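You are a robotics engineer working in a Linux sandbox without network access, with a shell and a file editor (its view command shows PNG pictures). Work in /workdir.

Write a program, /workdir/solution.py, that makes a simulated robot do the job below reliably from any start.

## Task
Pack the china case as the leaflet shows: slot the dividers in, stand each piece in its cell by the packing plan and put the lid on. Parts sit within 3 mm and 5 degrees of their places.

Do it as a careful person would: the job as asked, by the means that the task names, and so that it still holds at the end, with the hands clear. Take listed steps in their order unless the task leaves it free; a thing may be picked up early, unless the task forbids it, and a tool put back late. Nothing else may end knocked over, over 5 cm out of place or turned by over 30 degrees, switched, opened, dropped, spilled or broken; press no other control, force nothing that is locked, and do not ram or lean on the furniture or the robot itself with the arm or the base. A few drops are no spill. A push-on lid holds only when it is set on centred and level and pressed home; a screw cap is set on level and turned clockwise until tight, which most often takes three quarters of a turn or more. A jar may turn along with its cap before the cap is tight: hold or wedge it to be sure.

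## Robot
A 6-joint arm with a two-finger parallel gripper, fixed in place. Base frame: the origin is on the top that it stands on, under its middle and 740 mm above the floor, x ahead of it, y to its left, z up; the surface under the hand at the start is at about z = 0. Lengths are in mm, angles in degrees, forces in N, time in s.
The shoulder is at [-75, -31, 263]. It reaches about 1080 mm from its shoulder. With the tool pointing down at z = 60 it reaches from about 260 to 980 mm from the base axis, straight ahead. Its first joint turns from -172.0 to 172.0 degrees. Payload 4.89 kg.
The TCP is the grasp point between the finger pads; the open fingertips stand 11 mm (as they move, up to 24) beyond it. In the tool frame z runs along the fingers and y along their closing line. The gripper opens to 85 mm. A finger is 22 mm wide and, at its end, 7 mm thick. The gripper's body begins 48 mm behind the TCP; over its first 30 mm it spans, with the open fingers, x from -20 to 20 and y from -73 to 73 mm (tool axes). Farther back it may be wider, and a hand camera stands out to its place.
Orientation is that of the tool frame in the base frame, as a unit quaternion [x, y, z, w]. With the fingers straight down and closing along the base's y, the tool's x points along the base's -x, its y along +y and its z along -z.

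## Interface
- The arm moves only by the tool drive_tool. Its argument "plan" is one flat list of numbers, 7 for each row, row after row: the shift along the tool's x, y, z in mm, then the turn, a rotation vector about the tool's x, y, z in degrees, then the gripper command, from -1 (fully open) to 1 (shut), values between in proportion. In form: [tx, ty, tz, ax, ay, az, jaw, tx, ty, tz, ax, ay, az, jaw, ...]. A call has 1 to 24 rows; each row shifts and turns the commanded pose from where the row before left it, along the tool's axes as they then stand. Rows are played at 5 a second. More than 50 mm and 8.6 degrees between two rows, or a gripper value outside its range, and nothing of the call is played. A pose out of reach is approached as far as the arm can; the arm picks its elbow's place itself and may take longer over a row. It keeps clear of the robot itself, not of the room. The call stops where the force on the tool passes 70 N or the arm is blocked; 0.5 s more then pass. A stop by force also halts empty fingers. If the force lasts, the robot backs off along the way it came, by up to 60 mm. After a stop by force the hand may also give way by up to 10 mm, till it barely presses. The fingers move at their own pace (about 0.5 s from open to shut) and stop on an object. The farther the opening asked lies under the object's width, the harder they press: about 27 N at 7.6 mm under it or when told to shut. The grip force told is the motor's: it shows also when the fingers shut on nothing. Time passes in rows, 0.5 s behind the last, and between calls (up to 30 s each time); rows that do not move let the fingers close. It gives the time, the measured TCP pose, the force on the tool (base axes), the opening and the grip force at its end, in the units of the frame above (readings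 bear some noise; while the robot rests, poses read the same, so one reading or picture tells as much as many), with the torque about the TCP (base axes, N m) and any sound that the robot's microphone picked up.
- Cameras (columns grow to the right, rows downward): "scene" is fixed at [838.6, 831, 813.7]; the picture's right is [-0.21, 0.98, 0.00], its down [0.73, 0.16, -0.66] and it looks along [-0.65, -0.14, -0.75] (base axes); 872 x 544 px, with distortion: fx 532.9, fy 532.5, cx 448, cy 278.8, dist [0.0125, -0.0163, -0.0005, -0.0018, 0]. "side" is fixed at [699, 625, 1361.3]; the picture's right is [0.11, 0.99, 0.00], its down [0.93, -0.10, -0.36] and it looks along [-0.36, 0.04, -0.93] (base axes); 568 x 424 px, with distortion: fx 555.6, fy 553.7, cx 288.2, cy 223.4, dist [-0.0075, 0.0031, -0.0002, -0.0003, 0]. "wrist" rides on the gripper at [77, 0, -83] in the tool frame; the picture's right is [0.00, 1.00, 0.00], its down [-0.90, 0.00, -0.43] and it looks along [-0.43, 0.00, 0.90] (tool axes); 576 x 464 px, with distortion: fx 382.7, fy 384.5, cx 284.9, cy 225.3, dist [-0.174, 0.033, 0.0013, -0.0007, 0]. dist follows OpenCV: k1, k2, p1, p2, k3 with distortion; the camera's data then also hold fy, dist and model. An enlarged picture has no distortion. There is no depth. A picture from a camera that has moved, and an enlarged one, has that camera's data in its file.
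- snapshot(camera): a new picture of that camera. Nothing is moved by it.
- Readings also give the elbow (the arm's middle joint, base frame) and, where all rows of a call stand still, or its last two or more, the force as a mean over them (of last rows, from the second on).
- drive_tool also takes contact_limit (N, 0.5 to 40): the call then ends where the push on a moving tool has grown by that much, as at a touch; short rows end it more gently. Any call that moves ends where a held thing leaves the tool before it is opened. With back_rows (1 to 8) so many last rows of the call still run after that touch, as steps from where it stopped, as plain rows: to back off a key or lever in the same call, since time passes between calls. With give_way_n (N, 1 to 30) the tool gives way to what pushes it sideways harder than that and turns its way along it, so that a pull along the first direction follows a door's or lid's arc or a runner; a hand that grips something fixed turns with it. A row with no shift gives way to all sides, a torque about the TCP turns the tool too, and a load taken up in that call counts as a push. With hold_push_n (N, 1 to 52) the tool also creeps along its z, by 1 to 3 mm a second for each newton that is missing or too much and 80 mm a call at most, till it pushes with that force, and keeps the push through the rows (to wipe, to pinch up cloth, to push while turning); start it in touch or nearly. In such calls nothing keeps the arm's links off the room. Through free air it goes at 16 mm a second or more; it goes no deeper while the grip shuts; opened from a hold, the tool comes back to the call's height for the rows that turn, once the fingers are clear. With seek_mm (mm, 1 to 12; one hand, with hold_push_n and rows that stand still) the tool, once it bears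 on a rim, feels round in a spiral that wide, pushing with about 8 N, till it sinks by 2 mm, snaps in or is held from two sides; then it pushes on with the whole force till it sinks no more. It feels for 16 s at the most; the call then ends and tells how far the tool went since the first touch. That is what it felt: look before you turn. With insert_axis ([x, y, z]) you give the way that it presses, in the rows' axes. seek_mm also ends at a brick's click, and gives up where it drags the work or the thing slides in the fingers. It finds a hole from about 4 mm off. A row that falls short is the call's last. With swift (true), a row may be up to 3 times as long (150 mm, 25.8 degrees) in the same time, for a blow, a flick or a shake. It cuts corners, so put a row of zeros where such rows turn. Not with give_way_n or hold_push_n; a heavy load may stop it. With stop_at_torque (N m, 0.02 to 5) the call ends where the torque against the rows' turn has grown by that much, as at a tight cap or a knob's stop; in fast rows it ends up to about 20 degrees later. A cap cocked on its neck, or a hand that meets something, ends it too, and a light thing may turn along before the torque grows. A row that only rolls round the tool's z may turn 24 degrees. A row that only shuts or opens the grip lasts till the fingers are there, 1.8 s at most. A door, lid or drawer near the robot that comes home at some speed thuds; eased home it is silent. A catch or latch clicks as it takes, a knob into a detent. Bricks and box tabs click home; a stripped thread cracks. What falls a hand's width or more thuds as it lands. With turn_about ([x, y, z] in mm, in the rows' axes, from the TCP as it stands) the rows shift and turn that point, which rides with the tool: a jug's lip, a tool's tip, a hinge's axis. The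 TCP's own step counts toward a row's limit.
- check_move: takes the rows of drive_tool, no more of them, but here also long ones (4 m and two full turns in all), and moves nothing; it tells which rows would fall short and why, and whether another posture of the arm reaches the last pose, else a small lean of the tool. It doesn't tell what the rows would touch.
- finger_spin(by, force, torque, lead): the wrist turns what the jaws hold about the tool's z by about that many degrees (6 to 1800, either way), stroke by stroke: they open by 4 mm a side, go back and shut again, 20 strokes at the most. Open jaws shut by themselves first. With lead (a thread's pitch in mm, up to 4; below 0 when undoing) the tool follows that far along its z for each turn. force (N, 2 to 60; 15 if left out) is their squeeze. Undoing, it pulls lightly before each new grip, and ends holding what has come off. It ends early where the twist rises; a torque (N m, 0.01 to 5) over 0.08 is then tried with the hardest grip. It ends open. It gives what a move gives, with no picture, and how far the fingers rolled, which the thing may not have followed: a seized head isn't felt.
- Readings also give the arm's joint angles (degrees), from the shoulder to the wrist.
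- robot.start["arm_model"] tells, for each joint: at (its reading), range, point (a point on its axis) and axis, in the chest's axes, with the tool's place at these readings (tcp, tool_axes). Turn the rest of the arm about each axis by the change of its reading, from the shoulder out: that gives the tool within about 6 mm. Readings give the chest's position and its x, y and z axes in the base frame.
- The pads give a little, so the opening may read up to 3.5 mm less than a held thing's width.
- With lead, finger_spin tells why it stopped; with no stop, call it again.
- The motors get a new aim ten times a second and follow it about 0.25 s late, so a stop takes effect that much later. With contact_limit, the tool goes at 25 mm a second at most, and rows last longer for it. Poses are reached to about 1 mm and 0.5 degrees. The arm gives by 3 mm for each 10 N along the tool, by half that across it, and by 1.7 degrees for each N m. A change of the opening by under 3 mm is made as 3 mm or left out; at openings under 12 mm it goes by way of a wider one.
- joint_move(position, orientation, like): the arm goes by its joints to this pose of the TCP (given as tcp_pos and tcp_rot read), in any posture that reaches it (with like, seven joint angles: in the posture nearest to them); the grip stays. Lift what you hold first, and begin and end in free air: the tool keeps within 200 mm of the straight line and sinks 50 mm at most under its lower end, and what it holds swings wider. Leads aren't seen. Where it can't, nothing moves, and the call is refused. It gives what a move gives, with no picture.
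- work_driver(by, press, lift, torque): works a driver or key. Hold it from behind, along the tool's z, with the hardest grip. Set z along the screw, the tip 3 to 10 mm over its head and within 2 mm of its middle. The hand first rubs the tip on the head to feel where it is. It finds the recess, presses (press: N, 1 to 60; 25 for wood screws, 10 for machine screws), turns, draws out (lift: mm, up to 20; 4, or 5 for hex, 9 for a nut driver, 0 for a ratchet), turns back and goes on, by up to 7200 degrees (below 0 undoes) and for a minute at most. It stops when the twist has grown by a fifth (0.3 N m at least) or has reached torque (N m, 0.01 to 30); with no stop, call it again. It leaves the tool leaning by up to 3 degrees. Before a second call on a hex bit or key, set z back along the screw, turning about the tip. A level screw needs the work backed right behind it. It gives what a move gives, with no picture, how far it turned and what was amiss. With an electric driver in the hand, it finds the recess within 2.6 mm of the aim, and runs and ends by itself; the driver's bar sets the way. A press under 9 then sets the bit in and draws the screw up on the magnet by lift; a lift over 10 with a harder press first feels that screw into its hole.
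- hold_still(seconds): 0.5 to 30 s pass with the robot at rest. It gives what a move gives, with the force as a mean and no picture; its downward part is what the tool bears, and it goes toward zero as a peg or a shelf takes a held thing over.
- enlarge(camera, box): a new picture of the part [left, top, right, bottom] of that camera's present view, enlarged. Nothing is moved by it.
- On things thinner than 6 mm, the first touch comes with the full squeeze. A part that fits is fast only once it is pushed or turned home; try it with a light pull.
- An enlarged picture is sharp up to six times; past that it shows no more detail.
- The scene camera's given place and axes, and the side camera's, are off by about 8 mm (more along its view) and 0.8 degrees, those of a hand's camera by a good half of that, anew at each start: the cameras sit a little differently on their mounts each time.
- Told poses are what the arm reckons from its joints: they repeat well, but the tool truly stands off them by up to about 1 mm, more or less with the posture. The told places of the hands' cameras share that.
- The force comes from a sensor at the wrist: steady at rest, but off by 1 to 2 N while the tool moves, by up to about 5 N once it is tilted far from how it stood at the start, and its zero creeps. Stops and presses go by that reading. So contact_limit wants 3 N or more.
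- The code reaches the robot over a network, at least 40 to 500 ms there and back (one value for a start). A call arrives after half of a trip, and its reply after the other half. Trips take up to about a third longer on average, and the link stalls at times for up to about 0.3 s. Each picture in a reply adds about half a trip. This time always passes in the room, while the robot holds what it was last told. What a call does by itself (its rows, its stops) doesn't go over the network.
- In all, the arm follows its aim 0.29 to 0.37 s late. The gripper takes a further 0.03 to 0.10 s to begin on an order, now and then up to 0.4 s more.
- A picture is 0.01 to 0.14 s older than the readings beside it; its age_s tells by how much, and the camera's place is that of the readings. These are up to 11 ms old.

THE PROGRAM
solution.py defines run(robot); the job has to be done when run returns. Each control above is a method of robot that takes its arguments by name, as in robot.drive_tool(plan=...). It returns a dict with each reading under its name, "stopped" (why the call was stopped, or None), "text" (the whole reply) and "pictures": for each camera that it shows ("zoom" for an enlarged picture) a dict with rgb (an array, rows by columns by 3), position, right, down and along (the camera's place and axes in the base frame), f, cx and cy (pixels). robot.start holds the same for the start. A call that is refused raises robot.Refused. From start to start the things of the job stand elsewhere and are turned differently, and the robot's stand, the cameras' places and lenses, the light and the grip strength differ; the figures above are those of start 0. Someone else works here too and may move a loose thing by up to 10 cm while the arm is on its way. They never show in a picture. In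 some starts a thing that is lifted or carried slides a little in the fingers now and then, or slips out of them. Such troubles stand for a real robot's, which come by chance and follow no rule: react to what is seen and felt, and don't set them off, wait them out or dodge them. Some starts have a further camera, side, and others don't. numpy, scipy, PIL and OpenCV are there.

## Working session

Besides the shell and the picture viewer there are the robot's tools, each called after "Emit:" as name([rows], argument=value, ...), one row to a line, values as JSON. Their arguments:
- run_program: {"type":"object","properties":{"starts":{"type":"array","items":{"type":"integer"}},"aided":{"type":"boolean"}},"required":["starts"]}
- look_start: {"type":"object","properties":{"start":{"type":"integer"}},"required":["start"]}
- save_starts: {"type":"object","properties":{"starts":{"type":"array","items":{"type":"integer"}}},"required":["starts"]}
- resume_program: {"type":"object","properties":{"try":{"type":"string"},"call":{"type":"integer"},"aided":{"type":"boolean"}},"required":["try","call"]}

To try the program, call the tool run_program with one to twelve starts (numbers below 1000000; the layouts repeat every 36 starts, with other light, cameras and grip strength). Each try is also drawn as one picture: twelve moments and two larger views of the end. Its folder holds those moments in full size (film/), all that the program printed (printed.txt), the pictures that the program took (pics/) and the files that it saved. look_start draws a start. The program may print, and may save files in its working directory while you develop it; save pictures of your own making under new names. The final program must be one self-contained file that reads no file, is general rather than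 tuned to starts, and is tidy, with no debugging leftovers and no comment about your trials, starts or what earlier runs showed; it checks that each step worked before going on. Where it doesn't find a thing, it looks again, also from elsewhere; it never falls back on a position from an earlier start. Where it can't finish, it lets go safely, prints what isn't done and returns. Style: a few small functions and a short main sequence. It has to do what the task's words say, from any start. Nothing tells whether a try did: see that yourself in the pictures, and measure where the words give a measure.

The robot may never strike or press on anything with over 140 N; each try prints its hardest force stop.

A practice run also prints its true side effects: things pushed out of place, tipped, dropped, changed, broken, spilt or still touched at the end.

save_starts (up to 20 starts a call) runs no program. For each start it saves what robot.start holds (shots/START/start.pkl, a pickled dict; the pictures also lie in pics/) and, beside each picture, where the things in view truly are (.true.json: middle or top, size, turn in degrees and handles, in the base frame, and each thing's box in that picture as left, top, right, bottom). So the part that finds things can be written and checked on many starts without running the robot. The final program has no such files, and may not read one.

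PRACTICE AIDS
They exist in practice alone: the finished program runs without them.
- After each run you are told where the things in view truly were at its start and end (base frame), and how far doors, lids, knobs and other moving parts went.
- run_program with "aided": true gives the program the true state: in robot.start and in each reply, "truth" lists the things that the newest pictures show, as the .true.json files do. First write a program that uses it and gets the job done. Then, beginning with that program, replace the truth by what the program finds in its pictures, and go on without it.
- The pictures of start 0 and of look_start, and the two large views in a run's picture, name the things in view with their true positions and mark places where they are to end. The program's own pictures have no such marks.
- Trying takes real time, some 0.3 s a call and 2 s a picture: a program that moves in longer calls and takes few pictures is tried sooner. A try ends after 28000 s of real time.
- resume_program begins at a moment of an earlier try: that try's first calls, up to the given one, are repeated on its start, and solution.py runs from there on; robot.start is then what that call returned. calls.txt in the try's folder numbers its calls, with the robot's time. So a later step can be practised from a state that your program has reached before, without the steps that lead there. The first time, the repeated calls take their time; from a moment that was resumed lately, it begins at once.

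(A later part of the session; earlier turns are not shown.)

View /workdir/v/a.png

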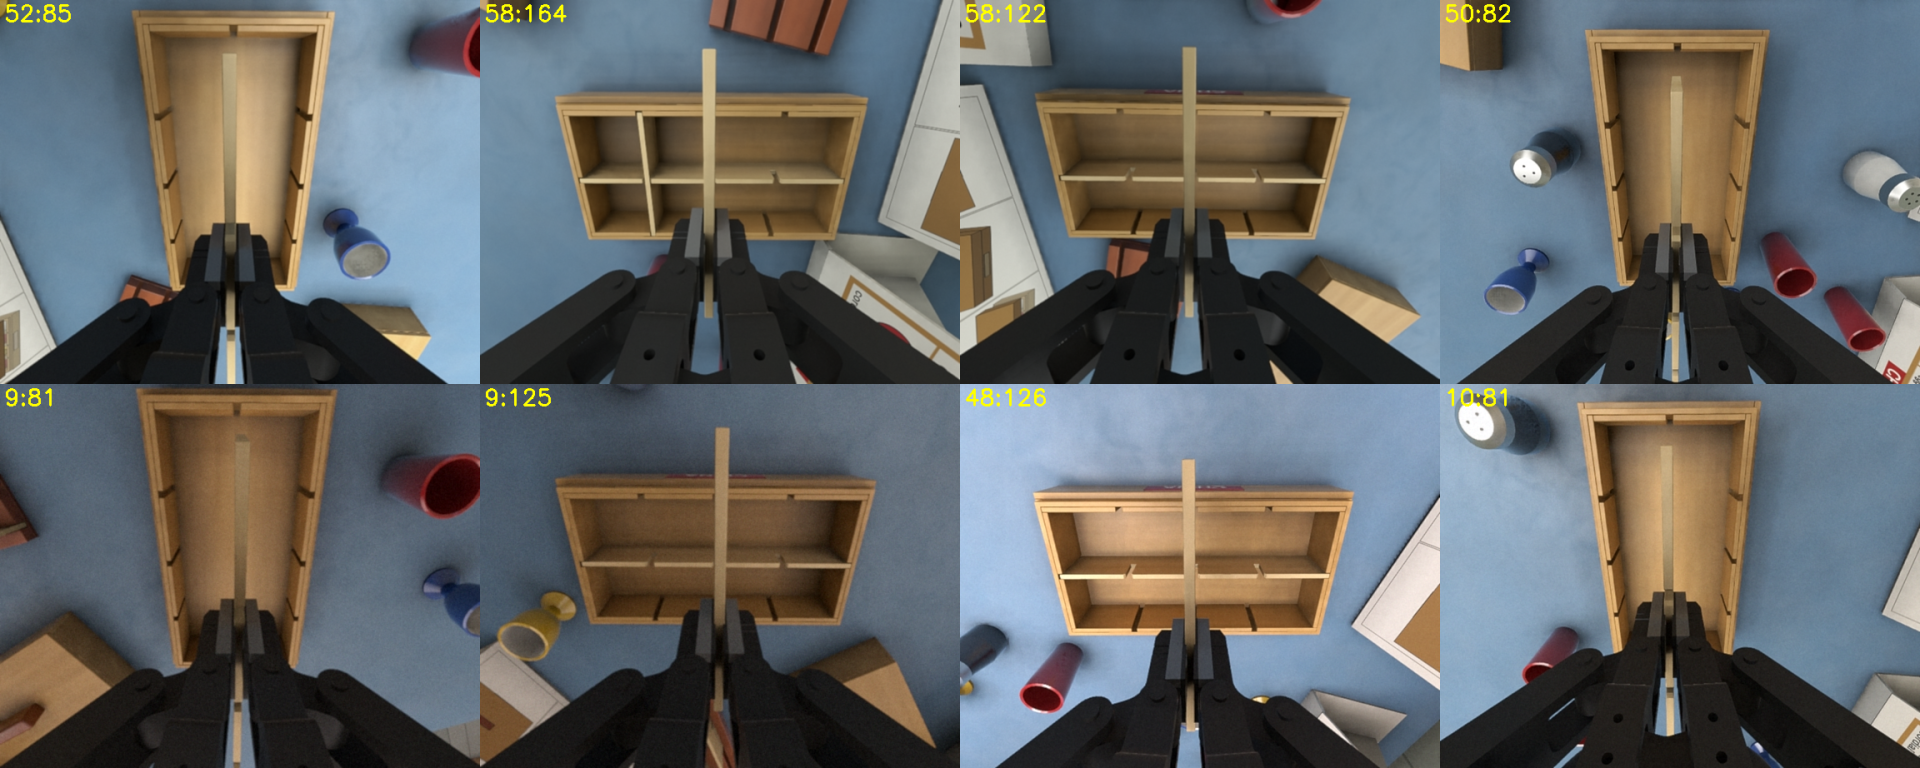

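```bash
cd /workdir; ls; ls dev; wc -l dev/s*.py
```

```text
__pycache__
dev
old
pics
runs
shots
solution.py
start0
v
base.py
build.sh
cal1.py
cards.py
col.py
collect.py
data.py
dbg.py
env.py
ev.sh
fake.py
geo.py
lg.sh
meas.py
meas2.py
mont.py
s1_shapes.py
s2_vision.py
s3_arm.py
s4_bench.py
s5_hands.py
s6_job.py
scenes.pkl
show.py
sum.py
t_cal.py
t_close.py
t_div.py
t_gl.py
t_hand.py
t_hand2.py
t_pieces.py
t_plan.py
t_rack.py
t_salt.py
t_scene.py
x1.pkl
x_div.py
x_map.py
x_piece.py
x_settle.py
  179 dev/s1_shapes.py
  352 dev/s2_vision.py
  212 dev/s3_arm.py
  164 dev/s4_bench.py
  195 dev/s5_hands.py
  176 dev/s6_job.py
    8 dev/show.py
   21 dev/sum.py
 1307 total
```

```bash
cd /workdir; cat dev/s1_shapes.py dev/s2_vision.py
```

```text
"""Pack the china case: dividers in, each piece into its cell by the plan, lid on.

Lengths are in mm, angles in degrees. A pose on the table is (x, y, yaw).
"""
from collections import namedtuple
from itertools import chain

import cv2
import numpy as np
from scipy import ndimage
from scipy.optimize import least_squares, linear_sum_assignment
from scipy.spatial import cKDTree
from scipy.spatial.transform import Rotation


# ---------------------------------------------------------------- geometry

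def spin(axis, angle):
    return Rotation.from_euler(axis, angle, degrees=True).as_matrix()


def wrap(angle, period=360):
    return (angle + period / 2) % period - period / 2


def place(pose, points):
    """Points of a thing's own frame, in the base frame."""
    return np.asarray(points, float) @ spin('z', pose[2]).T + [pose[0], pose[1], 0]


def apart(a, b):
    return np.hypot(a[0] - b[0], a[1] - b[1])


def within(pose, spot, along, across):
    """Whether a spot lies in a rectangle about the pose."""
    return (abs(place((0, 0, -pose[2]), [*(spot[:2] - pose[:2]), 0])[:2]) < (along, across)).all()


def lattice(xs, ys, zs=(0,)):
    return np.array([(x, y, z) for x in xs for y in ys for z in zs], float)


def block(length, width, *heights):
    return lattice((-length / 2, length / 2), (-width / 2, width / 2), heights)


def border(length, width):
    """Points round a rectangle."""
    xs, ys = np.linspace(-length / 2, length / 2, 9), np.linspace(-width / 2, width / 2, 7)
    return np.vstack([lattice(xs, ys[[0, -1]]), lattice(xs[[0, -1]], ys[1:-1])])


def sheet(length, width, height):
    return lattice(*(np.linspace(-side / 2, side / 2, int(side / 8) + 1) for side in (length, width)), (height,))


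def rings(*profile, count=32):
    """Points on circles (radius, height) round the upright axis."""
    a = np.linspace(0, 2 * np.pi, count, endpoint=False)
    return np.vstack([np.c_[r * np.cos(a), r * np.sin(a), np.full(count, z)] for r, z in profile])


def on_card(xs, ups, foot):
    """Points on the face of a card that leans back from its lower edge at height foot."""
    return lattice(xs, ups) @ spin('x', 61).T + [0, 0, foot]


# ---------------------------------------------------------------- the things

# parts: convex point sets whose outlines show, the uppermost first.
# probes: (colour, weight, points, heights); a probe counts where the colour shows at all its heights.
# edge: the colour step from outside to inside of the outline. bulk: points that the hand keeps off.
Thing = namedtuple('Thing', 'name parts probes edge bulk')
WARMER, BRIGHTER = np.array([1., 0, -1]), np.array([.4, .5, .2])

FLOOR, SHOULDER, RIM, PITCH = 8, 40, 50, 56
MOUTH = block(220, 108, RIM)
HANDLE = lattice((-24, -8, 8, 24), (0,))
WALLS = [('wood', 1, border(232, 120), (4, 38)), ('wood', -.7, border(266, 154), (4, 38))]
CASE = Thing('case', [np.vstack([block(246, 134, 0, SHOULDER), block(236.6, 124.6, RIM)])],
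             WALLS + [('brown', -.6, HANDLE, (63,))], WARMER, sheet(246, 134, 46))
LID = Thing('lid', [block(246, 134, 0, 42)],
            [(c, .6 * w, p, z) for c, w, p, z in WALLS] + [('brown', .4, HANDLE, (63,))], WARMER,
            np.vstack([sheet(246, 134, 42), sheet(70, 16, 66)]))
ROWS = (-35, 35, 0)  # the rack's grooves
RACK = Thing('rack', [block(260, 100, 0, 17)],
             [('warm', .6, border(246, 86), (3, 15)), ('warm', -.7, border(280, 120), (3, 15)),
              ('brown', .7, lattice(np.linspace(-120, 120, 9), (-45, -17, 17, 45)), (17,))], WARMER,
             sheet(260, 100, 17))


def card_probes(colour, weight, xs, ups, foot):
    rows = [on_card(xs, (up,), foot) for up in ups]
    return [(colour, weight / len(rows), row, (row[0, 2],)) for row in rows]


def card_bulk(width, length):
    """Points on a card and on the wall that may be behind it."""
    return np.vstack([on_card(np.arange(-width / 2 - 10, width / 2 + 20, 15), np.arange(0, length + 20, 15), 0) - [0, 12, 0],
                      lattice(np.arange(-450, 451, 30), (length / 2 + 40,), np.arange(0, 700, 30))])


DISC_XS, DISC_UPS = 68.5 * np.arange(-1.5, 2), (83, 156)
PLAN = Thing('plan', [on_card((-150, 150), (0, 222), 31)],
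             card_probes('vivid', .8, DISC_XS, DISC_UPS, 31) + card_probes('red', .3, (-36, 36), (19,), 31)
             + card_probes('white', .2, (-120, -70, 70, 120), (15,), 31)
             + card_probes('vivid', -1, DISC_XS, (50, 122), 31), BRIGHTER, card_bulk(300, 257) - [0, 15, 0])
LEAFLET = Thing('leaflet', [on_card((-210, 210), (0, 302), 1)],
                card_probes('white', .6, (-200, -102, 0, 102, 200), (12, 140, 290), 1)
                + card_probes('warm', .4, (-150, -50, 50, 150), (65, 195), 1)
                + card_probes('white', -.5, (-228, 228), (30, 110, 190), 1)
                + card_probes('white', -.3, (-150, -50, 50, 150), (-18,), 1), BRIGHTER, card_bulk(420, 302))
SOLIDS = ((CASE, block(250, 138, 0, 66)), (LID, block(250, 138, 0, 46)), (RACK, block(264, 104, 0, 47)),
          (PLAN, PLAN.parts[0]), (LEAFLET, LEAFLET.parts[0]))

# What the hand carries, with its x along the hand's heading. The pads close at pinch on width.
# slack: how far the outline in the fingers may be fitted (x, y, z, pitch).
# end: a point on the end that shows a lengthwise slide. bottom: points that keep off the things below.
Item = namedtuple('Item', 'name parts edge pinch width slack end bottom')


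def divider(name, length):
    pinch = 76 - length / 2  # its rear end is then under the camera; it sags a little about the pads
    return Item(name, [block(length, 4, 47)], BRIGHTER, np.array([pinch, 0, 36]), 4, (.01, .3, .01, .01),
                (-length / 2 - .02 * pinch, 0, 47), border(length, 4) + [0, 0, 5])


def piece(name, parts, width):
    return Item(name, parts, None, np.array([0, 0, 57]), width, (6, .5, 6, .01), None, rings((21, 0), (22, 30), count=8))


LONG, SHORT = divider('long divider', 226), divider('short divider', 114)
COVER = Item('lid', [block(246, 134, 42)], WARMER, np.array([0, 0, 56]), 16, (.01, .5, 6, 4),
             (34.4, 0, 65.4), border(246, 134))

EGG_CUP = [rings((19.7, 62)), rings((22.4, 62), (22, 48), (19.5, 34), (14, 24)), rings((19, 0), (19, 3))]
CORDIAL = [rings((18.5, 64)), rings((21.5, 64), (17.5, 0))]
SHAKER = [rings((11, 66)), rings((11, 66), (16.5, 61.2)), rings((16.3, 57), (16.3, 49.5)),
          rings((16.3, 49.5), (21.5, 21), (21, 0))]

# circles: those that show whole from above. ink: its colour on the plan, against the paper's.
Kind = namedtuple('Kind', 'item circles ink')
KINDS = {
    'yellow': Kind(piece('yellow egg cup', EGG_CUP, 45), ((19.7, 62), (22.4, 62)), (1, .85, .3)),
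    'blue': Kind(piece('blue egg cup', EGG_CUP, 45), ((19.7, 62), (22.4, 62)), (.22, .38, .75)),
    'dark': Kind(piece('pepper shaker', SHAKER, 34), ((11, 66), (16.5, 61.2)), (.24, .24, .25)),
    'white': Kind(piece('salt shaker', SHAKER, 34), ((11, 66), (16.5, 61.2)), (1.04, 1.04, 1.06)),
    'red': Kind(piece('cordial cup', CORDIAL, 43), ((18.5, 64), (21.5, 64)), (.75, .22, .23)),
}
CONTENTS = ('yellow', 'yellow', 'blue', 'blue', 'dark', 'white', 'red', 'red')  # in the leaflet's order
Sighting = namedtuple('Sighting', 'score kind foot')

SLOPE = 3.5  # of a piece's axis when it lies on its side


def on_its_side(kind):
    """A fallen piece with its top towards +x, as a thing to find and as an item to take."""
    item = KINDS[kind].item
    *parts, pinch = (part @ spin('y', 90 - SLOPE).T + [-32, 0, 19] for part in (*item.parts, item.pinch))
    parts = parts[:1:-1] if kind in ('dark', 'white') else parts[1:]
    body = lattice((-24, -14, -4) if kind in ('dark', 'white') else (2, 12, 22), (-12, 0, 12))
    probes = [(kind, .6, body, (24,)), ('table', .5, border(92, 70), (20,)), ('table', -.5, lattice(range(-28, 29, 8), (0,)), (24,))]
    return (Thing('fallen ' + item.name, parts, probes, None, None),
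            item._replace(pinch=pinch + [1, 0, 0], width=item.width + 1, bottom=pinch + border(120, 44) - [0, 0, 22]))


def lying_flat(item, notches):
    """A fallen divider with its upper edge towards +y, as a thing to find and as an item to take."""
    length = np.ptp(item.bottom[:, 0])
    face, around = border(length - 12, 30), border(length + 16, 58)
    probes = [('tan', .7, face, (4,)), ('tan', -.6, around, (2,)), ('tan', -.2, notches, (4,)),
              ('table', -.3, face, (4,)), ('table', .3, around, (2,))]
    return (Thing('fallen ' + item.name, [block(length, 42, 0, 4)], probes, WARMER, None),
            item._replace(pinch=np.array([0, 0, 10]), width=42, bottom=border(length, 42)))


FALLEN = {LONG.name: lying_flat(LONG, lattice((-PITCH, 0, PITCH), (7, 12, 17))),
          SHORT.name: lying_flat(SHORT, lattice((0,), (-7, -12, -17))), **{kind: on_its_side(kind) for kind in KINDS}}


# ---------------------------------------------------------------- seeing

def colour_masks(rgb):
    """Where each colour shows, judged against the blue of the table so that the light cancels."""
    logs = np.log(rgb + 8)
    warmth = logs @ np.float32([.5, .5, -1])
    lit = logs.mean(2) > np.log(45)
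    table = lit & (warmth <= min(np.percentile(warmth, 45), -.08))
    logs = logs - (np.median(logs[table], 0) if table.sum() > 200 else np.log(np.float32([105, 135, 170])))
    a, b, light = logs[..., 0] - logs[..., 1], logs @ np.float32([.5, .5, -1]), logs.mean(2)
    red, warm = a > .2 + np.maximum(b, .1), b > .5
    masks = dict(
        warm=warm & ~red, red=red, blue=b < -.17,
        yellow=warm & (a < .13 + .27 * b),
        wood=warm & (a > .13 + .27 * b) & (a < .27 + .39 * b),
        brown=(warm & (a > .27 + .39 * b) | (b > .25) & (a > .05 + .72 * b)) & ~red,  # glossy, it turns pink
        white=(b > .14) & ~warm & (abs(a - .72 * b) < .1) & (light > -.5),
        dark=(light < -.6) & (abs(b - .1) < .3) & ~red,
        table=(abs(a) < .11) & (abs(b) < .14))
    masks['warm'] |= masks['brown']
    masks['tan'] = (b > .28) & (light > -.45) & ~red & ~masks['brown']
    masks['vivid'] = masks['yellow'] | masks['blue'] | masks['dark'] | red
    return {name: mask.astype(np.float32) for name, mask in masks.items()}


class View:
    """A picture without distortion; mount is its camera's error (shift, turn) in the camera's axes."""

    def __init__(self, picture, mount):
        self.rgb = cv2.GaussianBlur(picture['rgb'].astype(np.float32), (0, 0), .7)
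        self.masks = colour_masks(self.rgb)
        self.f, self.middle = picture['f'], np.array([picture['cx'], picture['cy']])
        self.told_place = np.array(picture['position'], float)
        self.told_axes = np.array([picture['right'], picture['down'], picture['along']], float).T
        self.mount = mount

    def frame(self, mount=None):
        mount = self.mount if mount is None else mount
        return (self.told_place + self.told_axes @ mount[:3],
                self.told_axes @ Rotation.from_rotvec(mount[3:], degrees=True).as_matrix())

    def pixels(self, points, mount=None):
        origin, axes = self.frame(mount)
        seen = (points - origin) @ axes
        return seen[..., :2] / np.maximum(seen[..., 2:], 1e-3) * self.f + self.middle

    def inside(self, pixels, margin=3):
        return ((pixels > margin) & (pixels < np.array(self.rgb.shape[1::-1]) - 1 - margin)).all(-1)

    def sample(self, image, points):
        pixels = np.clip(self.pixels(points), -9, 9999).astype(np.float32)
        return cv2.remap(image, pixels.reshape(-1, *pixels.shape[-2:]), None, cv2.INTER_LINEAR)

    def share(self, colour, points):
        return float(self.sample(self.masks[colour], points).mean())

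    def hide(self, solid):
        """Take the colours out where this convex set of points shows."""
        pixels = self.pixels(solid)
        if abs(pixels).max() < 1e5:
            for mask in self.masks.values():
                cv2.fillConvexPoly(mask, cv2.convexHull(pixels.astype(np.int32)), 0)

    def scale(self, point):
        """Pixels per mm near a point."""
        return self.f / np.linalg.norm(point - self.frame()[0])


def ground(centre, span, step, z=0):
    ticks = step * np.arange(-int(span / step), int(span / step) + 1)
    xs, ys = np.meshgrid(centre[0] + ticks, centre[1] + ticks, indexing='ij')
    return np.dstack([xs, ys, np.full(xs.shape, z)])


def search(view, thing, centre, span, yaws, step=6):
    """The score and pose at which a thing's colours fit the view best."""
    pad = int(max(np.hypot(p[:, 0], p[:, 1]).max() for _, _, p, _ in thing.probes) / step) + 2
    grid = ground(centre, span + pad * step, step)
    size = len(grid) - 2 * pad
    maps = [np.min([view.sample(view.masks[colour], grid + [0, 0, z]) for z in heights], 0) * weight / len(points)
            for colour, weight, points, heights in thing.probes]
    best = (-np.inf, None)
    for yaw in yaws:
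        score = np.zeros((size, size), np.float32)
        for plane, (_, _, points, _) in zip(maps, thing.probes):
            for i, j, _ in np.rint(place((0, 0, yaw), points) / step).astype(int) + pad:
                score += plane[i:i + size, j:j + size]
        score = cv2.GaussianBlur(score, (0, 0), .6)
        i, j = np.unravel_index(score.argmax(), score.shape)
        if score[i, j] > best[0]:
            best = (float(score[i, j]), np.array([*grid[i + pad, j + pad, :2], yaw]))
    return best


def outline(view, parts, mount):
    """Samples along the visible outline: corner indices and fractions, pixels and outward normals."""
    found, nearer, first = [], [], 0
    for part in parts:
        corners = np.clip(view.pixels(part, mount), -5000, 5000)
        hull = cv2.convexHull(corners.astype(np.float32), returnPoints=False)[:, 0]
        starts, ends = corners[hull], corners[np.roll(hull, -1)]
        lengths = np.linalg.norm(ends - starts, axis=1) + 1e-9
        normals = (ends - starts)[:, ::-1] * [1, -1] / lengths[:, None]
        run = np.arange(1, lengths.sum(), 4)
        side = np.searchsorted(np.cumsum(lengths), run).clip(0, len(hull) - 1)
        along = 1 - (np.cumsum(lengths)[side] - run) / lengths[side]
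        pixels = starts[side] + along[:, None] * (ends - starts)[side]
        shown = view.inside(pixels)
        for on_edge, outward in nearer:
            shown &= (pixels @ outward.T - (on_edge * outward).sum(1)).max(1) > 1.5
        found.append(np.c_[first + hull[side], first + np.roll(hull, -1)[side], along, pixels, normals[side]][shown])
        nearer.append((starts, normals))
        first += len(part)
    found = np.vstack(found)
    return found[:, 0].astype(int), found[:, 1].astype(int), found[:, 2:3], found[:, 3:5], found[:, 5:]


def edge_offsets(view, pixels, normals, reach, edge):
    """How far along each normal the clearest colour step lies, and whether there is one."""
    steps = np.arange(-reach - 1.5, reach + 1.6, .5)
    lines = pixels[:, None] + normals[:, None] * steps[:, None]
    profile = np.mean([cv2.remap(view.rgb, (lines + side * normals[:, None, ::-1] * [1, -1]).astype(np.float32), None,
                                 cv2.INTER_LINEAR, borderMode=cv2.BORDER_REPLICATE) for side in (-1.3, 0, 1.3)], 0)
    change = profile[:, :-2] - profile[:, 2:]
    slope = np.linalg.norm(change, axis=2) if edge is None else change @ edge
    left, mid, right = slope[:, :-2], slope[:, 1:-1], slope[:, 2:]
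    peaks = np.where((mid > left) & (mid >= right), np.minimum(mid, 25) / (1 + (steps[2:-2] / reach) ** 2), 0)
    at = (np.arange(len(pixels)), peaks.argmax(1))
    shift = .25 * (left[at] - right[at]) / np.minimum(left[at] - 2 * mid[at] + right[at], -1e-6)
    return steps[2:-2][at[1]] + shift.clip(-.5, .5), (peaks[at] > 0) & (mid[at] > 5)


def fit(views, shape, edge, guess, slack, reaches):
    """Fit an outline to the views. shape(values) gives the parts and the camera's mount (None: as known).

    Gives the values, how unsure each is, and for each view the share of the outline that was met.
    """
    guess, slack = np.append(guess, 0.), np.append(slack, .05)  # the last value: edges seem shifted by the blur
    values = guess
    for reach in reaches:
        parts, mount = shape(values[:-1])
        aims = []
        for view in views:
            i, j, along, pixels, normals = outline(view, parts, mount)
            if len(i) < 12:
                return values[:-1], slack[:-1], np.zeros(len(views))
            scale = view.scale(parts[0].mean(0))
            offsets, seen = edge_offsets(view, pixels, normals, max(reach * scale, 1.5), edge)
            aims.append((i[seen], j[seen], along[seen], normals[seen], ((pixels * normals).sum(1) + offsets)[seen], len(i)))

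        def misses(trial):
            parts, mount = shape(trial[:-1])
            corners = [view.pixels(np.vstack(parts), mount) for view in views]
            return [((c[i] + along * (c[j] - c[i])) * normals).sum(1) + trial[-1] - aim
                    for c, (i, j, along, normals, aim, _) in zip(corners, aims)]

        result = least_squares(lambda trial: np.concatenate([*misses(trial), (trial - guess) / slack]), values,
                               loss='cauchy', f_scale=max(reach * scale / 4, .4), x_scale=slack, max_nfev=15)
        values = result.x
    doubt = np.sqrt(np.diag(np.linalg.inv(result.jac.T @ result.jac + np.diag(.01 / slack ** 2))))
    met = [np.sum(abs(miss) < max(.9, .5 * scale)) / aim[-1] for miss, aim in zip(misses(values), aims)]
    return values[:-1], doubt[:-1], np.array(met)


def refine(views, thing, pose, reaches=(12, 8, 4, 2, 1), slack=(20, 20, 10)):
    """Fit the pose of a thing that stands on the table."""
    return fit(views, lambda p: ([place(p, part) for part in thing.parts], None), thing.edge, pose, slack, reaches)


def traced(view, part):
    """The share of a part's outline along which the view shows an edge."""
    *_, pixels, normals = outline(view, [part], None)
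    return edge_offsets(view, pixels, normals, max(1.5 * view.scale(part[0]), 1.2), None)[1].mean() if len(pixels) else 0


def divider_shift(view, end, axes):
    """How far along axes' x a divider's rear end lies from where it was expected; 0 if no end shows."""
    shifts = np.arange(-22, 22, .25)
    points = end + lattice(shifts, (-3.9, -3.4, -.7, .7, 3.4, 3.9)) @ axes.T
    lanes = np.log(view.sample(view.rgb, points) + 8).reshape(len(shifts), 3, 2, 3).mean(2)
    steps = lanes[:, ::2] - lanes[:, 1:2]
    contrast = np.linalg.norm(steps - .8 * steps.mean(2, keepdims=True), axis=2).min(1)
    contrast *= view.inside(view.pixels(end + shifts[:, None] * axes[:, 0]), 0)
    level = np.clip(np.median(contrast[shifts > 8]), .08, .4)
    shift = shifts[np.cumsum(.5 - np.minimum(contrast / level, 1)).argmax()]
    lens = (view.frame()[0] - end) @ axes  # from behind, the outline ends at the lower corner
    return shift + max(shift - lens[0], 0) * 42 / lens[2] if abs(shift) < 14 else 0


def handle_shift(view, end, axes):
    """How far along axes' x the dark handle's front end lies from where it was expected."""
    shifts = np.arange(-14, 14, .2)
    light = view.sample(view.rgb, end + lattice(shifts, (-3, 0, 3)) @ axes.T)[0, :, 1].reshape(-1, 3).mean(1)
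    return shifts[ndimage.gaussian_filter1d(light, 3, order=1).argmax()]


def in_fingers(view, item, pinch, axes):
    """How a held item has slid (x, y, z) and pitched from its grip at pinch, and the share of its outline met."""
    def placed(points, values):
        return pinch + ((points - item.pinch) @ spin('y', values[3]).T + values[:3]) @ axes.T

    fits = [fit([view], lambda values: ([placed(part, values) for part in item.parts], None), item.edge,
                np.multiply(item.slack, start), item.slack, (4, 2.5, 1.5, .8, .5))
            for start in ((0, 0, 0, 0), (-1, 0, 0, 0), (1, 0, 0, 0), (0, 0, -1, 0))]
    values, _, met = max(fits, key=lambda found: found[2][0])
    if item.end:
        shift = handle_shift if item is COVER else divider_shift
        values[0] += shift(view, placed(item.end, values), axes @ spin('y', values[3]))
    return values * [1, 0, 1, 1], met[0]  # the fingers keep it in their middle


def pin_down(view, thing, guess):
    """The pose of a thing near guess, and whether the view leaves no doubt of it."""
    starts = [search(view, thing, guess, span, guess[2] + np.arange(-turn, turn + 1, 4))[1] for span, turn in ((12, 4), (150, 40))]
    options = []
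    for start in (*starts, starts[1] + [0, 0, 180]):
        pose, doubt, met = refine([view], thing, start)
        colours = sum(weight * view.share(colour, place(pose, points) + [0, 0, heights[-1]])
                      for colour, weight, points, heights in thing.probes)
        mistaken = (thing is CASE or thing is LID) and (traced(view, place(pose, MOUTH)) > .4) != (thing is CASE)
        options.append((colours + met[0] - mistaken - (doubt.max() > 2), pose))
    quality, pose = max(options, key=lambda option: option[0])
    note('pin', thing.name, np.round([o[0] for o in options], 2), pose.round(1))
    return pose, quality > (1.25 if thing.bulk is None else 1.1)


def stands_still(view, case):
    """Whether this view, even of a part, shows the case where it was."""
    pose, _, met = refine([view], CASE, case, (3, 2, 1), (.5, .5, .15))
    note('still', (pose - case).round(2), met.round(2))
    return met[0] > .35 and apart(pose, case) < 2.5


def calibrate(views, case):
    """The case's pose and the wrist camera's mount, from views of the case from all round."""
    values, _, met = fit(views, lambda v: ([place(v, CASE.parts[0])], v[3:]), CASE.edge,
                         [*case, *views[0].mount], (20, 20, 10, 8, 8, 8, 1, 1, 1), (16, 12, 8, 4, 2, 1, 1))
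    return values[:3], values[3:], met


def label_share(views, case):
    """How much of the label shows on the case's -y side, in the views from that side."""
    label = place(case, lattice(np.linspace(-32, 32, 17), (-67,), np.linspace(12, 28, 5)))
    outward = -spin('z', case[2])[:, 1]
    return max((view.share('red', label) for view in views if (view.frame()[0] - label[0]) @ outward > 60), default=0)


def roundness(view, circles, grid):
    """At each point of the grid, how well the edges follow these circles about it (up to 1)."""
    step, total = grid[1, 0, 0] - grid[0, 0, 0], 0
    for radius, height in circles:
        plane = view.sample(view.rgb, grid + [0, 0, height])
        gy, gx = (cv2.Sobel(plane, -1, *order) / 8 for order in ((1, 0), (0, 1)))
        strength = (gx ** 2 + gy ** 2).sum(2) + 12
        ticks = np.arange(-int(radius / step) - 2, int(radius / step) + 3)
        spots = ticks[:, None] + 1j * ticks
        ring = np.exp(-(abs(spots) - radius / step) ** 2)
        ring = ring / ring.sum() * np.exp(2j * np.angle(spots))
        total += (cv2.filter2D((gx ** 2 - gy ** 2).sum(2) / strength, -1, ring.real)
                  + cv2.filter2D(2 * (gx * gy).sum(2) / strength, -1, ring.imag))
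    return total / len(circles)


def colouring(view, kind, foot):
    """How well the colours of something round that stands at foot suit this kind of piece (up to 1)."""
    towards = view.frame()[0] - foot
    front = spin('z', np.degrees(np.arctan2(towards[1], towards[0])))
    flank = rings((21, 20), (21, 30), (19, 38)) if kind in ('dark', 'white') else rings((21.3, 62), (21.5, 52))
    flank = flank[(flank[:, 0] > 12) | (flank[:, 2] > 60)] @ front.T + foot
    mouth = rings((6, 62), (14, 62)) + foot
    if kind == 'red':
        return view.share('red', np.vstack([flank, mouth]))
    if kind in ('yellow', 'blue'):
        return min(2 * view.share(kind, flank), 1 - view.share(kind, mouth))
    plain = 1 - 2 * sum(view.share(c, np.vstack([flank, rings((21, 61)) + foot])) for c in ('blue', 'yellow', 'red'))
    body, near = view.sample(view.rgb, flank), view.sample(view.rgb, rings((32, 20), (42, 20)) + foot)
    paler = np.log((np.median(body[..., 0]) + 8) / (np.percentile(near[..., 0], 35) + 8))
    pale = np.clip(view.share('white', flank) + paler + .3, 0, 1)
    return min(plain, pale if kind == 'white' else 1 - pale)


def refine_piece(view, kind, foot):
    """Where a piece stands exactly, and the share of its outline that was met."""
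    parts = KINDS[kind].item.parts[:None if foot[2] == 0 else 2]
    spot, _, met = fit([view], lambda p: ([part + [*p, foot[2]] for part in parts], None), None, foot[:2], (5, 5), (2, 1.2, .8))
    return np.array([*spot, foot[2]]), met[0]


def spot_pieces(view, centre, span, least=1.5):
    """Sightings of the pieces that stand round centre, and at its height."""
    grid, found = ground(centre, span, 1.6, centre[2]), []
    shown = view.inside(view.pixels(grid + [0, 0, 62]), 10)
    for circles in dict.fromkeys(kind.circles for kind in KINDS.values()):
        score = roundness(view, circles, grid) * shown
        for i, j in np.argwhere((score > .4) & (score == cv2.dilate(score, np.ones((9, 9))))):
            suits, kind = max((colouring(view, kind, grid[i, j]), kind) for kind in KINDS if KINDS[kind].circles == circles)
            if suits > .45:
                foot, met = refine_piece(view, kind, grid[i, j])
                found.append(Sighting(score[i, j] + .3 * suits + met, kind, foot))
    return distinct(sighting for sighting in found if sighting.score > least)


def distinct(sightings):
    """Of sightings at the same place the surest, and these in order."""
    kept = []
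    for sighting in sorted(sightings, key=lambda sighting: -sighting.score):
        if all(apart(sighting.foot, other.foot) > 36 for other in kept):
            kept.append(sighting)
    return kept


def piece_in_cell(view, kind, middle):
    """Where a piece of this kind stands in the cell with this middle, or None."""
    grid = ground(middle, 40, 1, FLOOR)
    score = roundness(view, KINDS[kind].circles, grid)[33:-33, 33:-33]
    foot, met = refine_piece(view, kind, grid[33:-33, 33:-33].reshape(-1, 3)[score.argmax()])
    note('sits', (foot - middle)[:2].round(1), kind, round(float(score.max()), 2), round(met, 2))
    return foot if score.max() + met > 1.25 else None


def spot_dividers(view, rack):
    """The dividers that stand in the rack, as (item, row, pose)."""
    found, along = [], np.arange(-170, 171.)
    for row in ROWS:
        lanes = place(rack, lattice(along, row + np.arange(-13, 14), (47,))).reshape(len(along), -1, 3)
        light = ndimage.uniform_filter(np.log(view.sample(view.rgb, lanes)[..., :2] + 8), (3, 2, 1))
        ridge = np.minimum(*((light[:, 4:-4] - beside).max(2) for beside in (light[:, :-8], light[:, 8:])))
        ridge = (ridge * (view.sample(view.masks['tan'], lanes)[:, 4:-4] > .5)).max(1)
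        strips = ndimage.label(ndimage.binary_closing(ndimage.median_filter(ridge, 7) > .1, np.ones(13)))[0]
        for strip, in ndimage.find_objects(strips):
            for item in (LONG, SHORT):
                if abs(len(along[strip]) - np.ptp(item.bottom[:, 0])) < 16:
                    found.append((item, row, np.array([*place(rack, [along[strip].mean(), row, 0])[:2], rack[2]])))
    return found


def read_plan(view, card):
    """Each kind of piece with the middle of its cell, the label being towards -y; None if the card isn't clear."""
    face = view.sample(view.rgb, place(card, on_card(np.linspace(-140, 140, 20), np.linspace(10, 210, 15), 31)))[0]
    paper = np.median(face[face.sum(1) >= np.median(face.sum(1))], 0)
    cells, unlike = [], []
    for up, across in zip(DISC_UPS, (-.5, .5)):
        for x, along in zip(DISC_XS, np.arange(-1.5, 2)):
            disc = place(card, on_card(x + np.linspace(-8, 8, 5), up + np.linspace(-8, 8, 5), 31))
            ink = np.median(view.sample(view.rgb, disc)[0], 0) / paper
            cells.append((PITCH * along, PITCH * across))
            unlike.append([np.linalg.norm(ink - KINDS[kind].ink) for kind in CONTENTS])
    kinds, chosen = linear_sum_assignment(np.transpose(unlike))
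    if np.array(unlike)[chosen, kinds].max() < .28:
        return [(CONTENTS[kind], cells[cell]) for kind, cell in zip(kinds, chosen)]
```

```bash
cd /workdir; cat dev/s3_arm.py dev/s4_bench.py
```

```text
# ---------------------------------------------------------------- moving

SHOULDER_AT = np.array([60., 0, 263])
STAND = sheet(280, 356, 100) + [15, -42, 0]
ABOVE_ALL, TRAVEL, STRETCH = 330, 170, 806
PAD, TIP = 12, 24  # beyond the TCP: where the pads take hold, and the shut fingers' ends
OPEN_HAND = [block(150, 100, -250, -60) + [35, 0, 0], *(block(30, 36, -50, 15) + [0, y, 0] for y in (-58, 58))]

# The fingers point down; the camera faces along heading; tilt swings the fingers that way, lean to its left.
Stance = namedtuple('Stance', 'position heading tilt lean', defaults=[0, 0])
DOWNWARD = np.diag([-1., 1, -1])


def attitude(stance):
    return spin('ZYX', (stance.heading, -stance.tilt, stance.lean)) @ DOWNWARD


def lifted(stance, by):
    return stance._replace(position=stance.position + [0, 0, by])


def at_height(stance, height):
    return lifted(stance, height - stance.position[2])


def turn_between(a, b):
    return abs(wrap(np.subtract(a[1:], b[1:]))).max()


def alike(a, b):
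    return apart(a.position, b.position) < 8 and turn_between(a, b) < 9


def grip_stance(pinch, *angles):
    """The stance at which the pads close on this point."""
    return Stance(pinch - PAD * attitude(Stance(pinch, *angles))[:, 2], *angles)


def posture(stance):
    """The first and last joint's angles, the arm's stretch and the middles of the wrist housings."""
    axes = attitude(stance)
    centre = stance.position - 242 * axes[:, 2]
    out = centre - SHOULDER_AT
    swing = np.degrees(np.arctan2(out[1], out[0]) - np.arcsin(min(134 / np.hypot(out[0], out[1]), 1)))
    across = spin('z', swing)[:, 1]
    link = np.cross(axes[:, 2], across)
    link /= np.linalg.norm(link)
    roll = np.degrees(np.arctan2(np.cross(-link, axes[:, 0]) @ axes[:, 2], -link @ axes[:, 0]))
    inner = centre - 100 * link - 134 * across
    ahead = (inner - SHOULDER_AT) @ spin('z', swing)[:, 0]
    return swing, roll, np.hypot(ahead, inner[2] - SHOULDER_AT[2]) * np.sign(ahead), np.array([centre, centre - 100 * link, inner])


def in_reach(stance):
    _, roll, stretch, _ = posture(stance)
    return abs(roll) < 172 and 170 < stretch < STRETCH


def hand(opening):
    """Balls (x, y, z, radius in the tool's frame) that cover the fingers, the gripper and its camera."""
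    half = opening / 2
    balls = [(x, side * (half + 4), z, 6) for x in (-6, 6) for side in (-1, 1) for z in (16, 0)]
    balls += [ball for side in (-1, 1) for ball in ((0, side * (half + 14), -28, 14), (0, side * 52, -63, 23))]
    return np.array(balls + [(0, 0, -95, 42), (0, 0, -150, 45), (72, 0, -103, 36)], float)


def drawn_in(stance):
    """The stance, moved towards the shoulder as far as the arm is too short for it."""
    while posture(stance)[2] > STRETCH + 4:
        stance = stance._replace(position=stance.position - (stance.position - SHOULDER_AT) * [.001, .001, 0])
    return stance


def line(start, end, step):
    """Stances along a straight way, turning the way round that the last joint allows."""
    swings = [posture(stance)[0] for stance in (start, end)]
    ends = np.array([[*s.position, swing + wrap(s.heading - swing), s.tilt, s.lean] for s, swing in zip((start, end), swings)])
    way = ends[1] - ends[0]
    count = int(max(np.linalg.norm(way[:3]) / step, abs(way[3:]).sum() / 7.5)) + 1
    return [drawn_in(Stance(p[:3], *p[3:])) for p in np.linspace(*ends, count + 1)[1:]]


def along(corners, step):
    return [stance for start, end in zip(corners, corners[1:]) for stance in line(start, end, step)]


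def kept_out(stance, radius):
    """The stance, moved at least this far out from the shoulder, with the last joint as it was."""
    out = (stance.position - SHOULDER_AT) * [1, 1, 0]
    moved = stance._replace(position=stance.position + out * max(radius / np.linalg.norm(out) - 1, 0))
    return moved._replace(heading=stance.heading + posture(moved)[0] - posture(stance)[0])


def route(start, end, height, radius):
    """The corners of a way: up, on to this height and radius, across, and down again."""
    up, down = ([s, at_height(s, max(s.position[2], TRAVEL)), kept_out(at_height(s, max(s.position[2], height)), radius)]
                for s in (start, end))
    return [drawn_in(corner) for corner in up + down[::-1]]


def roomy(options, room, wanted, least):
    """The options that have the room wanted, in their order; then the others, the roomiest first."""
    tight = []
    for option in options:
        gap = room(option)
        if gap >= wanted:
            yield option
        elif gap > least:
            tight.append((gap, option))
    note('WARN tight', np.round(sorted(gap for gap, _ in tight)[-1:]))
    yield from (option for _, option in sorted(tight, key=lambda found: -found[0]))


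class Setback(Exception):
    """A step did not work out; it may be tried again."""


def require(condition, otherwise):
    if not condition:
        raise Setback(otherwise)


class Arm:
    def __init__(self, robot):
        self.robot, self.reading = robot, robot.start
        self.jaw, self.mount = -1., np.zeros(6)

    @property
    def position(self):
        return np.array(self.reading['tcp_pos'], float)

    @property
    def axes(self):
        return Rotation.from_quat(self.reading['tcp_rot']).as_matrix()

    @property
    def stance(self):
        return Stance(self.position, *Rotation.from_matrix(self.axes @ DOWNWARD).as_euler('ZYX', degrees=True) * [1, -1, 1])

    def rows(self, poses):
        rows, at, axes = [], self.position, self.axes
        for position, new_axes in poses:
            turn = Rotation.from_matrix(axes.T @ new_axes).as_rotvec(degrees=True)
            rows.append([*axes.T @ (position - at), *turn, self.jaw])
            at, axes = position, new_axes
        return rows

    def can_pass(self, corners):
        """Whether the arm's joints and the robot's own body let the tool go by these corners."""
        way = along(corners, 36)
        way = way[::-(len(way) // 24 + 1)][::-1]
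        try:
            reply = self.robot.check_move(plan=np.ravel(self.rows((s.position, attitude(s)) for s in way)).tolist())
        except self.robot.Refused:
            return False
        return 'fall short' not in reply['text']

    def follow(self, poses, **options):
        """Drive through poses (position, axes). True if nothing stopped the tool."""
        rows = self.rows(poses)
        for first in range(0, len(rows), 24):
            try:
                self.reading = self.robot.drive_tool(plan=np.ravel(rows[first:first + 24]).tolist(), **options)
            except self.robot.Refused as refusal:
                raise Setback(f'a move was refused: {refusal}')
            if self.reading['stopped']:
                return False
        return True

    def travel(self, stances, **options):
        """Drive through stances. True if the tool got to the last."""
        return (self.follow([(s.position, attitude(s)) for s in stances], **options)
                and np.linalg.norm(self.position - stances[-1].position) < 8)

    def move(self, stance, step=36, **options):
        return self.travel(line(self.stance, stance, step), **options)

    def feel_down(self, stance, step=5, force=4):
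        """Go down gently to the stance or to the first touch. Gives the height that is left over."""
        self.move(stance, step, contact_limit=force)
        return self.position[2] - stance.position[2]

    def settle(self, stance):
        """The joints stick within half a degree: twice the same swing onto the stance cancels that."""
        axes = attitude(stance)
        aside = (stance.position + [3, 3, 8], axes @ Rotation.from_rotvec([1.5, 1.5, 2], degrees=True).as_matrix())
        for _ in range(2):
            self.follow([aside, (stance.position, axes)])

    def wiggle(self, size, stance):
        """Feel about with a light push, along, across and by turning."""
        here, beats = self.position, np.linspace(0, 2 * np.pi, 25)[1:]
        way = [Stance(here + place((0, 0, stance.heading), [size * np.sin(t), size * np.sin(3 * t), 0]),
                      stance.heading + .4 * size * np.sin(2 * t), stance.tilt) for t in beats]
        down = self.axes.T @ [0, 0, -1]
        self.travel(way, hold_push_n=3.5, insert_axis=down.tolist())

    def set_opening(self, width):
        self.jaw = float(np.clip(1 - width / 42.5, -1, 1))
        self.follow([(self.position, self.axes)])

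    def grip(self):
        """Shut the fingers. True if something is between them."""
        self.set_opening(0)
        return self.reading['opening'] > 1.5

    def look(self, camera='wrist'):
        height, width = self.robot.start['pictures'][camera]['rgb'].shape[:2]
        picture = self.robot.enlarge(camera=camera, box=[0, 0, width, height])['pictures']['zoom']
        return View(picture, self.mount if camera == 'wrist' else np.zeros(6))


# ---------------------------------------------------------------- the table

class Bench:
    """What is known of the things on the table, and the ways of the hand among them."""

    def __init__(self, robot):
        self.arm = Arm(robot)
        self.poses, self.plan, self.loose = {}, [], []
        self.fitted, self.packed = set(), set()  # the dividers and lid that are in place; the cells that are filled
        self.held = None  # the item in the fingers and the stance at which it was taken
        self.blocked = []  # grips at which the fingers met something too early
        self.cameras = [camera for camera in ('scene', 'side') if camera in robot.start['pictures']]
        eye, along = (np.array(robot.start['pictures']['scene'][key]) for key in ('position', 'along'))
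        self.middle = (eye - along * eye[2] / along[2]) * [1, 1, 0]

    @property
    def case(self):
        return self.poses[CASE.name]

    def cell_floor(self, cell):
        return place(self.case, [*cell, FLOOR])

    def obstacles(self):
        points = [place(self.poses[thing.name], thing.bulk) for thing in (CASE, LID, RACK, PLAN, LEAFLET)
                  if thing.name in self.poses and not (thing is LID and self.held and self.held[0] is COVER)]
        feet = [sighting.foot for sighting in self.loose] + [self.cell_floor(cell) for cell in self.packed]
        return cKDTree(np.vstack([STAND, *points, *(rings((22, 62), (22, 40), (22, 20), count=20) + foot for foot in feet)]))

    def room(self, stances, opening, obstacles):
        """The least gap between hand, wrist or load and the obstacles, or between the hand's body and the table."""
        balls = hand(opening)
        if self.held:
            item, taken = self.held
            load = (item.bottom - item.pinch) @ attitude(taken._replace(heading=0)) + [0, 0, PAD]
            balls = np.vstack([np.c_[load, np.full(len(load), 3)], balls])
        middles = np.array([np.vstack([s.position + balls[:, :3] @ attitude(s).T, posture(s)[3]]) for s in stances])
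        radii = np.r_[balls[:, 3], 50, 50, 50]
        return min((obstacles.query(middles)[0] - radii).min(), (middles[..., 2] - radii)[:, radii > 10].min() - 5)

    def reaches(self, stance):
        """Whether the arm gets there, and a little nearer to its shoulder too."""
        inward = (SHOULDER_AT - stance.position) * [1, 1, 0] / apart(stance.position, SHOULDER_AT)
        return self.arm.can_pass(route(self.arm.stance, stance._replace(position=stance.position + 8 * inward), TRAVEL, 620))

    def choose(self, stances, opening, wanted=12):
        """The first stance that is in reach and has the room wanted, else the roomiest."""
        obstacles = self.obstacles()
        stances = (s for s in stances if in_reach(s) and in_reach(at_height(s, max(TRAVEL, s.position[2]))))
        stance = next(filter(self.reaches, roomy(stances, lambda s: self.room([s], opening, obstacles), wanted, -8)), None)
        require(stance, 'the hand cannot get there')
        return stance

    def go(self, stance):
        """Travel there, as low and as straight as the things on the way and the robot's body allow."""
        arm, obstacles = self.arm, self.obstacles()
        ways = (route(arm.stance, stance, height, radius) for radius in (0, 450, 620) for height in (TRAVEL, 220, 275, ABOVE_ALL))
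        ways = roomy(ways, lambda way: self.room(along(way[1:5], 20), arm.reading['opening'], obstacles), 10, -np.inf)
        corners = next(filter(arm.can_pass, ways), None)
        require(corners, 'the arm finds no way')
        for last, corner in zip(corners, corners[1:]):
            if np.linalg.norm(corner.position - last.position) + turn_between(corner, last) > 2:
                require(arm.move(corner), 'the arm was stopped on its way, or lost its load')

    def look_at(self, spot, height, heading):
        """A view from above, facing along heading or the opposite way as nearly as can be."""
        heading += 180 * (abs(wrap(heading - self.arm.stance.heading)) > 90)
        turns = (0, 180, 30, -30, 150, -150, 60, -60, 90, -90)
        self.go(self.choose((Stance(place((*spot[:2], heading + turn), [-short, 0, height]), heading + turn)
                             for short in (0, 50, 100, 150, 220, 300) for turn in turns), 85))
        return self.arm.look()

    def tour(self):
        """Views of the whole table from the hand, beginning near it and keeping in front of the cards."""
        bearing = np.degrees(np.arctan2(self.middle[1], self.middle[0] - SHOULDER_AT[0]))
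        stops = [Stance(place((*SHOULDER_AT[:2], bearing + turn), [out, 0, ABOVE_ALL]), bearing + turn + facing)
                 for turn in (-33, -11, 11, 33) for out, facing in ((480, 0), (790, 0), (420, 140))]
        hub, obstacles = Stance(self.middle + [0, 0, ABOVE_ALL], bearing), self.obstacles()
        stops = [stop for stop in stops if self.room(line(hub, stop, 20), 85, obstacles) > 20 and self.reaches(stop)]
        self.arm.set_opening(85)
        while stops:
            stops.sort(key=lambda stop: -apart(stop.position, self.arm.position))
            self.go(stops.pop())
            yield self.arm.look()

    def all_views(self):
        return chain(map(self.arm.look, self.cameras), self.tour())

    def cleared(self, view, thing):
        """The view; for a fallen thing, without the robot and all that is known to stand."""
        if thing.bulk is None:
            view.hide(np.vstack([STAND, STAND * [1, 1, 0]]))
            for part in OPEN_HAND:
                view.hide(self.arm.position + part @ self.arm.axes.T)
            for other, solid in SOLIDS:
                if other.name in self.poses:
                    view.hide(place(self.poses[other.name], solid))
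            for seen in self.loose:
                view.hide(rings((23, 0), (23, 64)) + seen.foot)
        return view

    def glimpse(self, view, thing):
        """How well a thing's colours fit the view, and roughly where."""
        yaws = range(0, 180 if thing is CASE or thing is LID else 360, 5)
        return search(self.cleared(view, thing), thing, self.middle, 620, yaws)

    def guesses(self, thing):
        if thing.name in self.poses:
            yield self.poses[thing.name]
        for view in self.all_views():
            score, pose = self.glimpse(view, thing)
            note('guess', thing.name, round(score, 2), pose.round())
            if score > .4:
                yield pose

    def find(self, thing, height=220):
        """Go and look at a thing: where it was, else where the fixed cameras or a tour show it."""
        self.arm.set_opening(85)
        for guess in self.guesses(thing):
            for _ in range(2):
                view = self.look_at(guess, height, guess[2] + 90)
                pose, sure = pin_down(self.cleared(view, thing), thing, guess)
                if apart(pose, guess) < 25:
                    break
                guess = pose
            if sure:
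                before = self.poses.get(thing.name, pose)[2]
                self.poses[thing.name] = np.array([*pose[:2], before + wrap(pose[2] - before, 180)])
                return view
        raise Setback(f'the {thing.name} is not to be seen')

    def find_fallen(self, name):
        """The pose of a fallen divider or piece, and the item that it makes as it lies."""
        thing, item = FALLEN[name]
        self.find(thing, TRAVEL)
        return self.poses.pop(thing.name), item

    def note_pieces(self, view):
        """Add the pieces that this view shows standing on the table, or in a cell that isn't packed yet."""
        for seen in spot_pieces(view, self.middle, 620):
            if within(self.case, seen.foot, 130, 75):
                if any(apart(seen.foot, self.cell_floor(cell)) < 28 for cell in self.packed):
                    continue
                seen = next(iter(spot_pieces(view, seen.foot + [0, 0, FLOOR], 40)), seen)
            self.loose = distinct(self.loose + [seen])

    def claim_piece(self, kind):
        """Where a loose piece of this kind stands, or None; it is struck off the list."""
        views = self.tour()
        while not any(seen.kind == kind for seen in self.loose):
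            view = next(views, None)
            if view is None:
                return None
            self.note_pieces(view)
        return self.loose.pop([seen.kind for seen in self.loose].index(kind)).foot

    def bare_spots(self):
        """Places where the table is bare, those at an easy distance from the shoulder first."""
        view, grid = self.arm.look('scene'), ground(self.middle, 400, 10)
        bare = cv2.blur(view.sample(view.masks['table'], grid), (11, 11))
        spots = grid[::3, ::3][bare[::3, ::3] > .97]
        spots = spots[self.obstacles().query(spots + [0, 0, 30])[0] > 55]
        return sorted(spots, key=lambda spot: abs(apart(spot, SHOULDER_AT) - 600) + apart(spot, self.middle) / 2)
```

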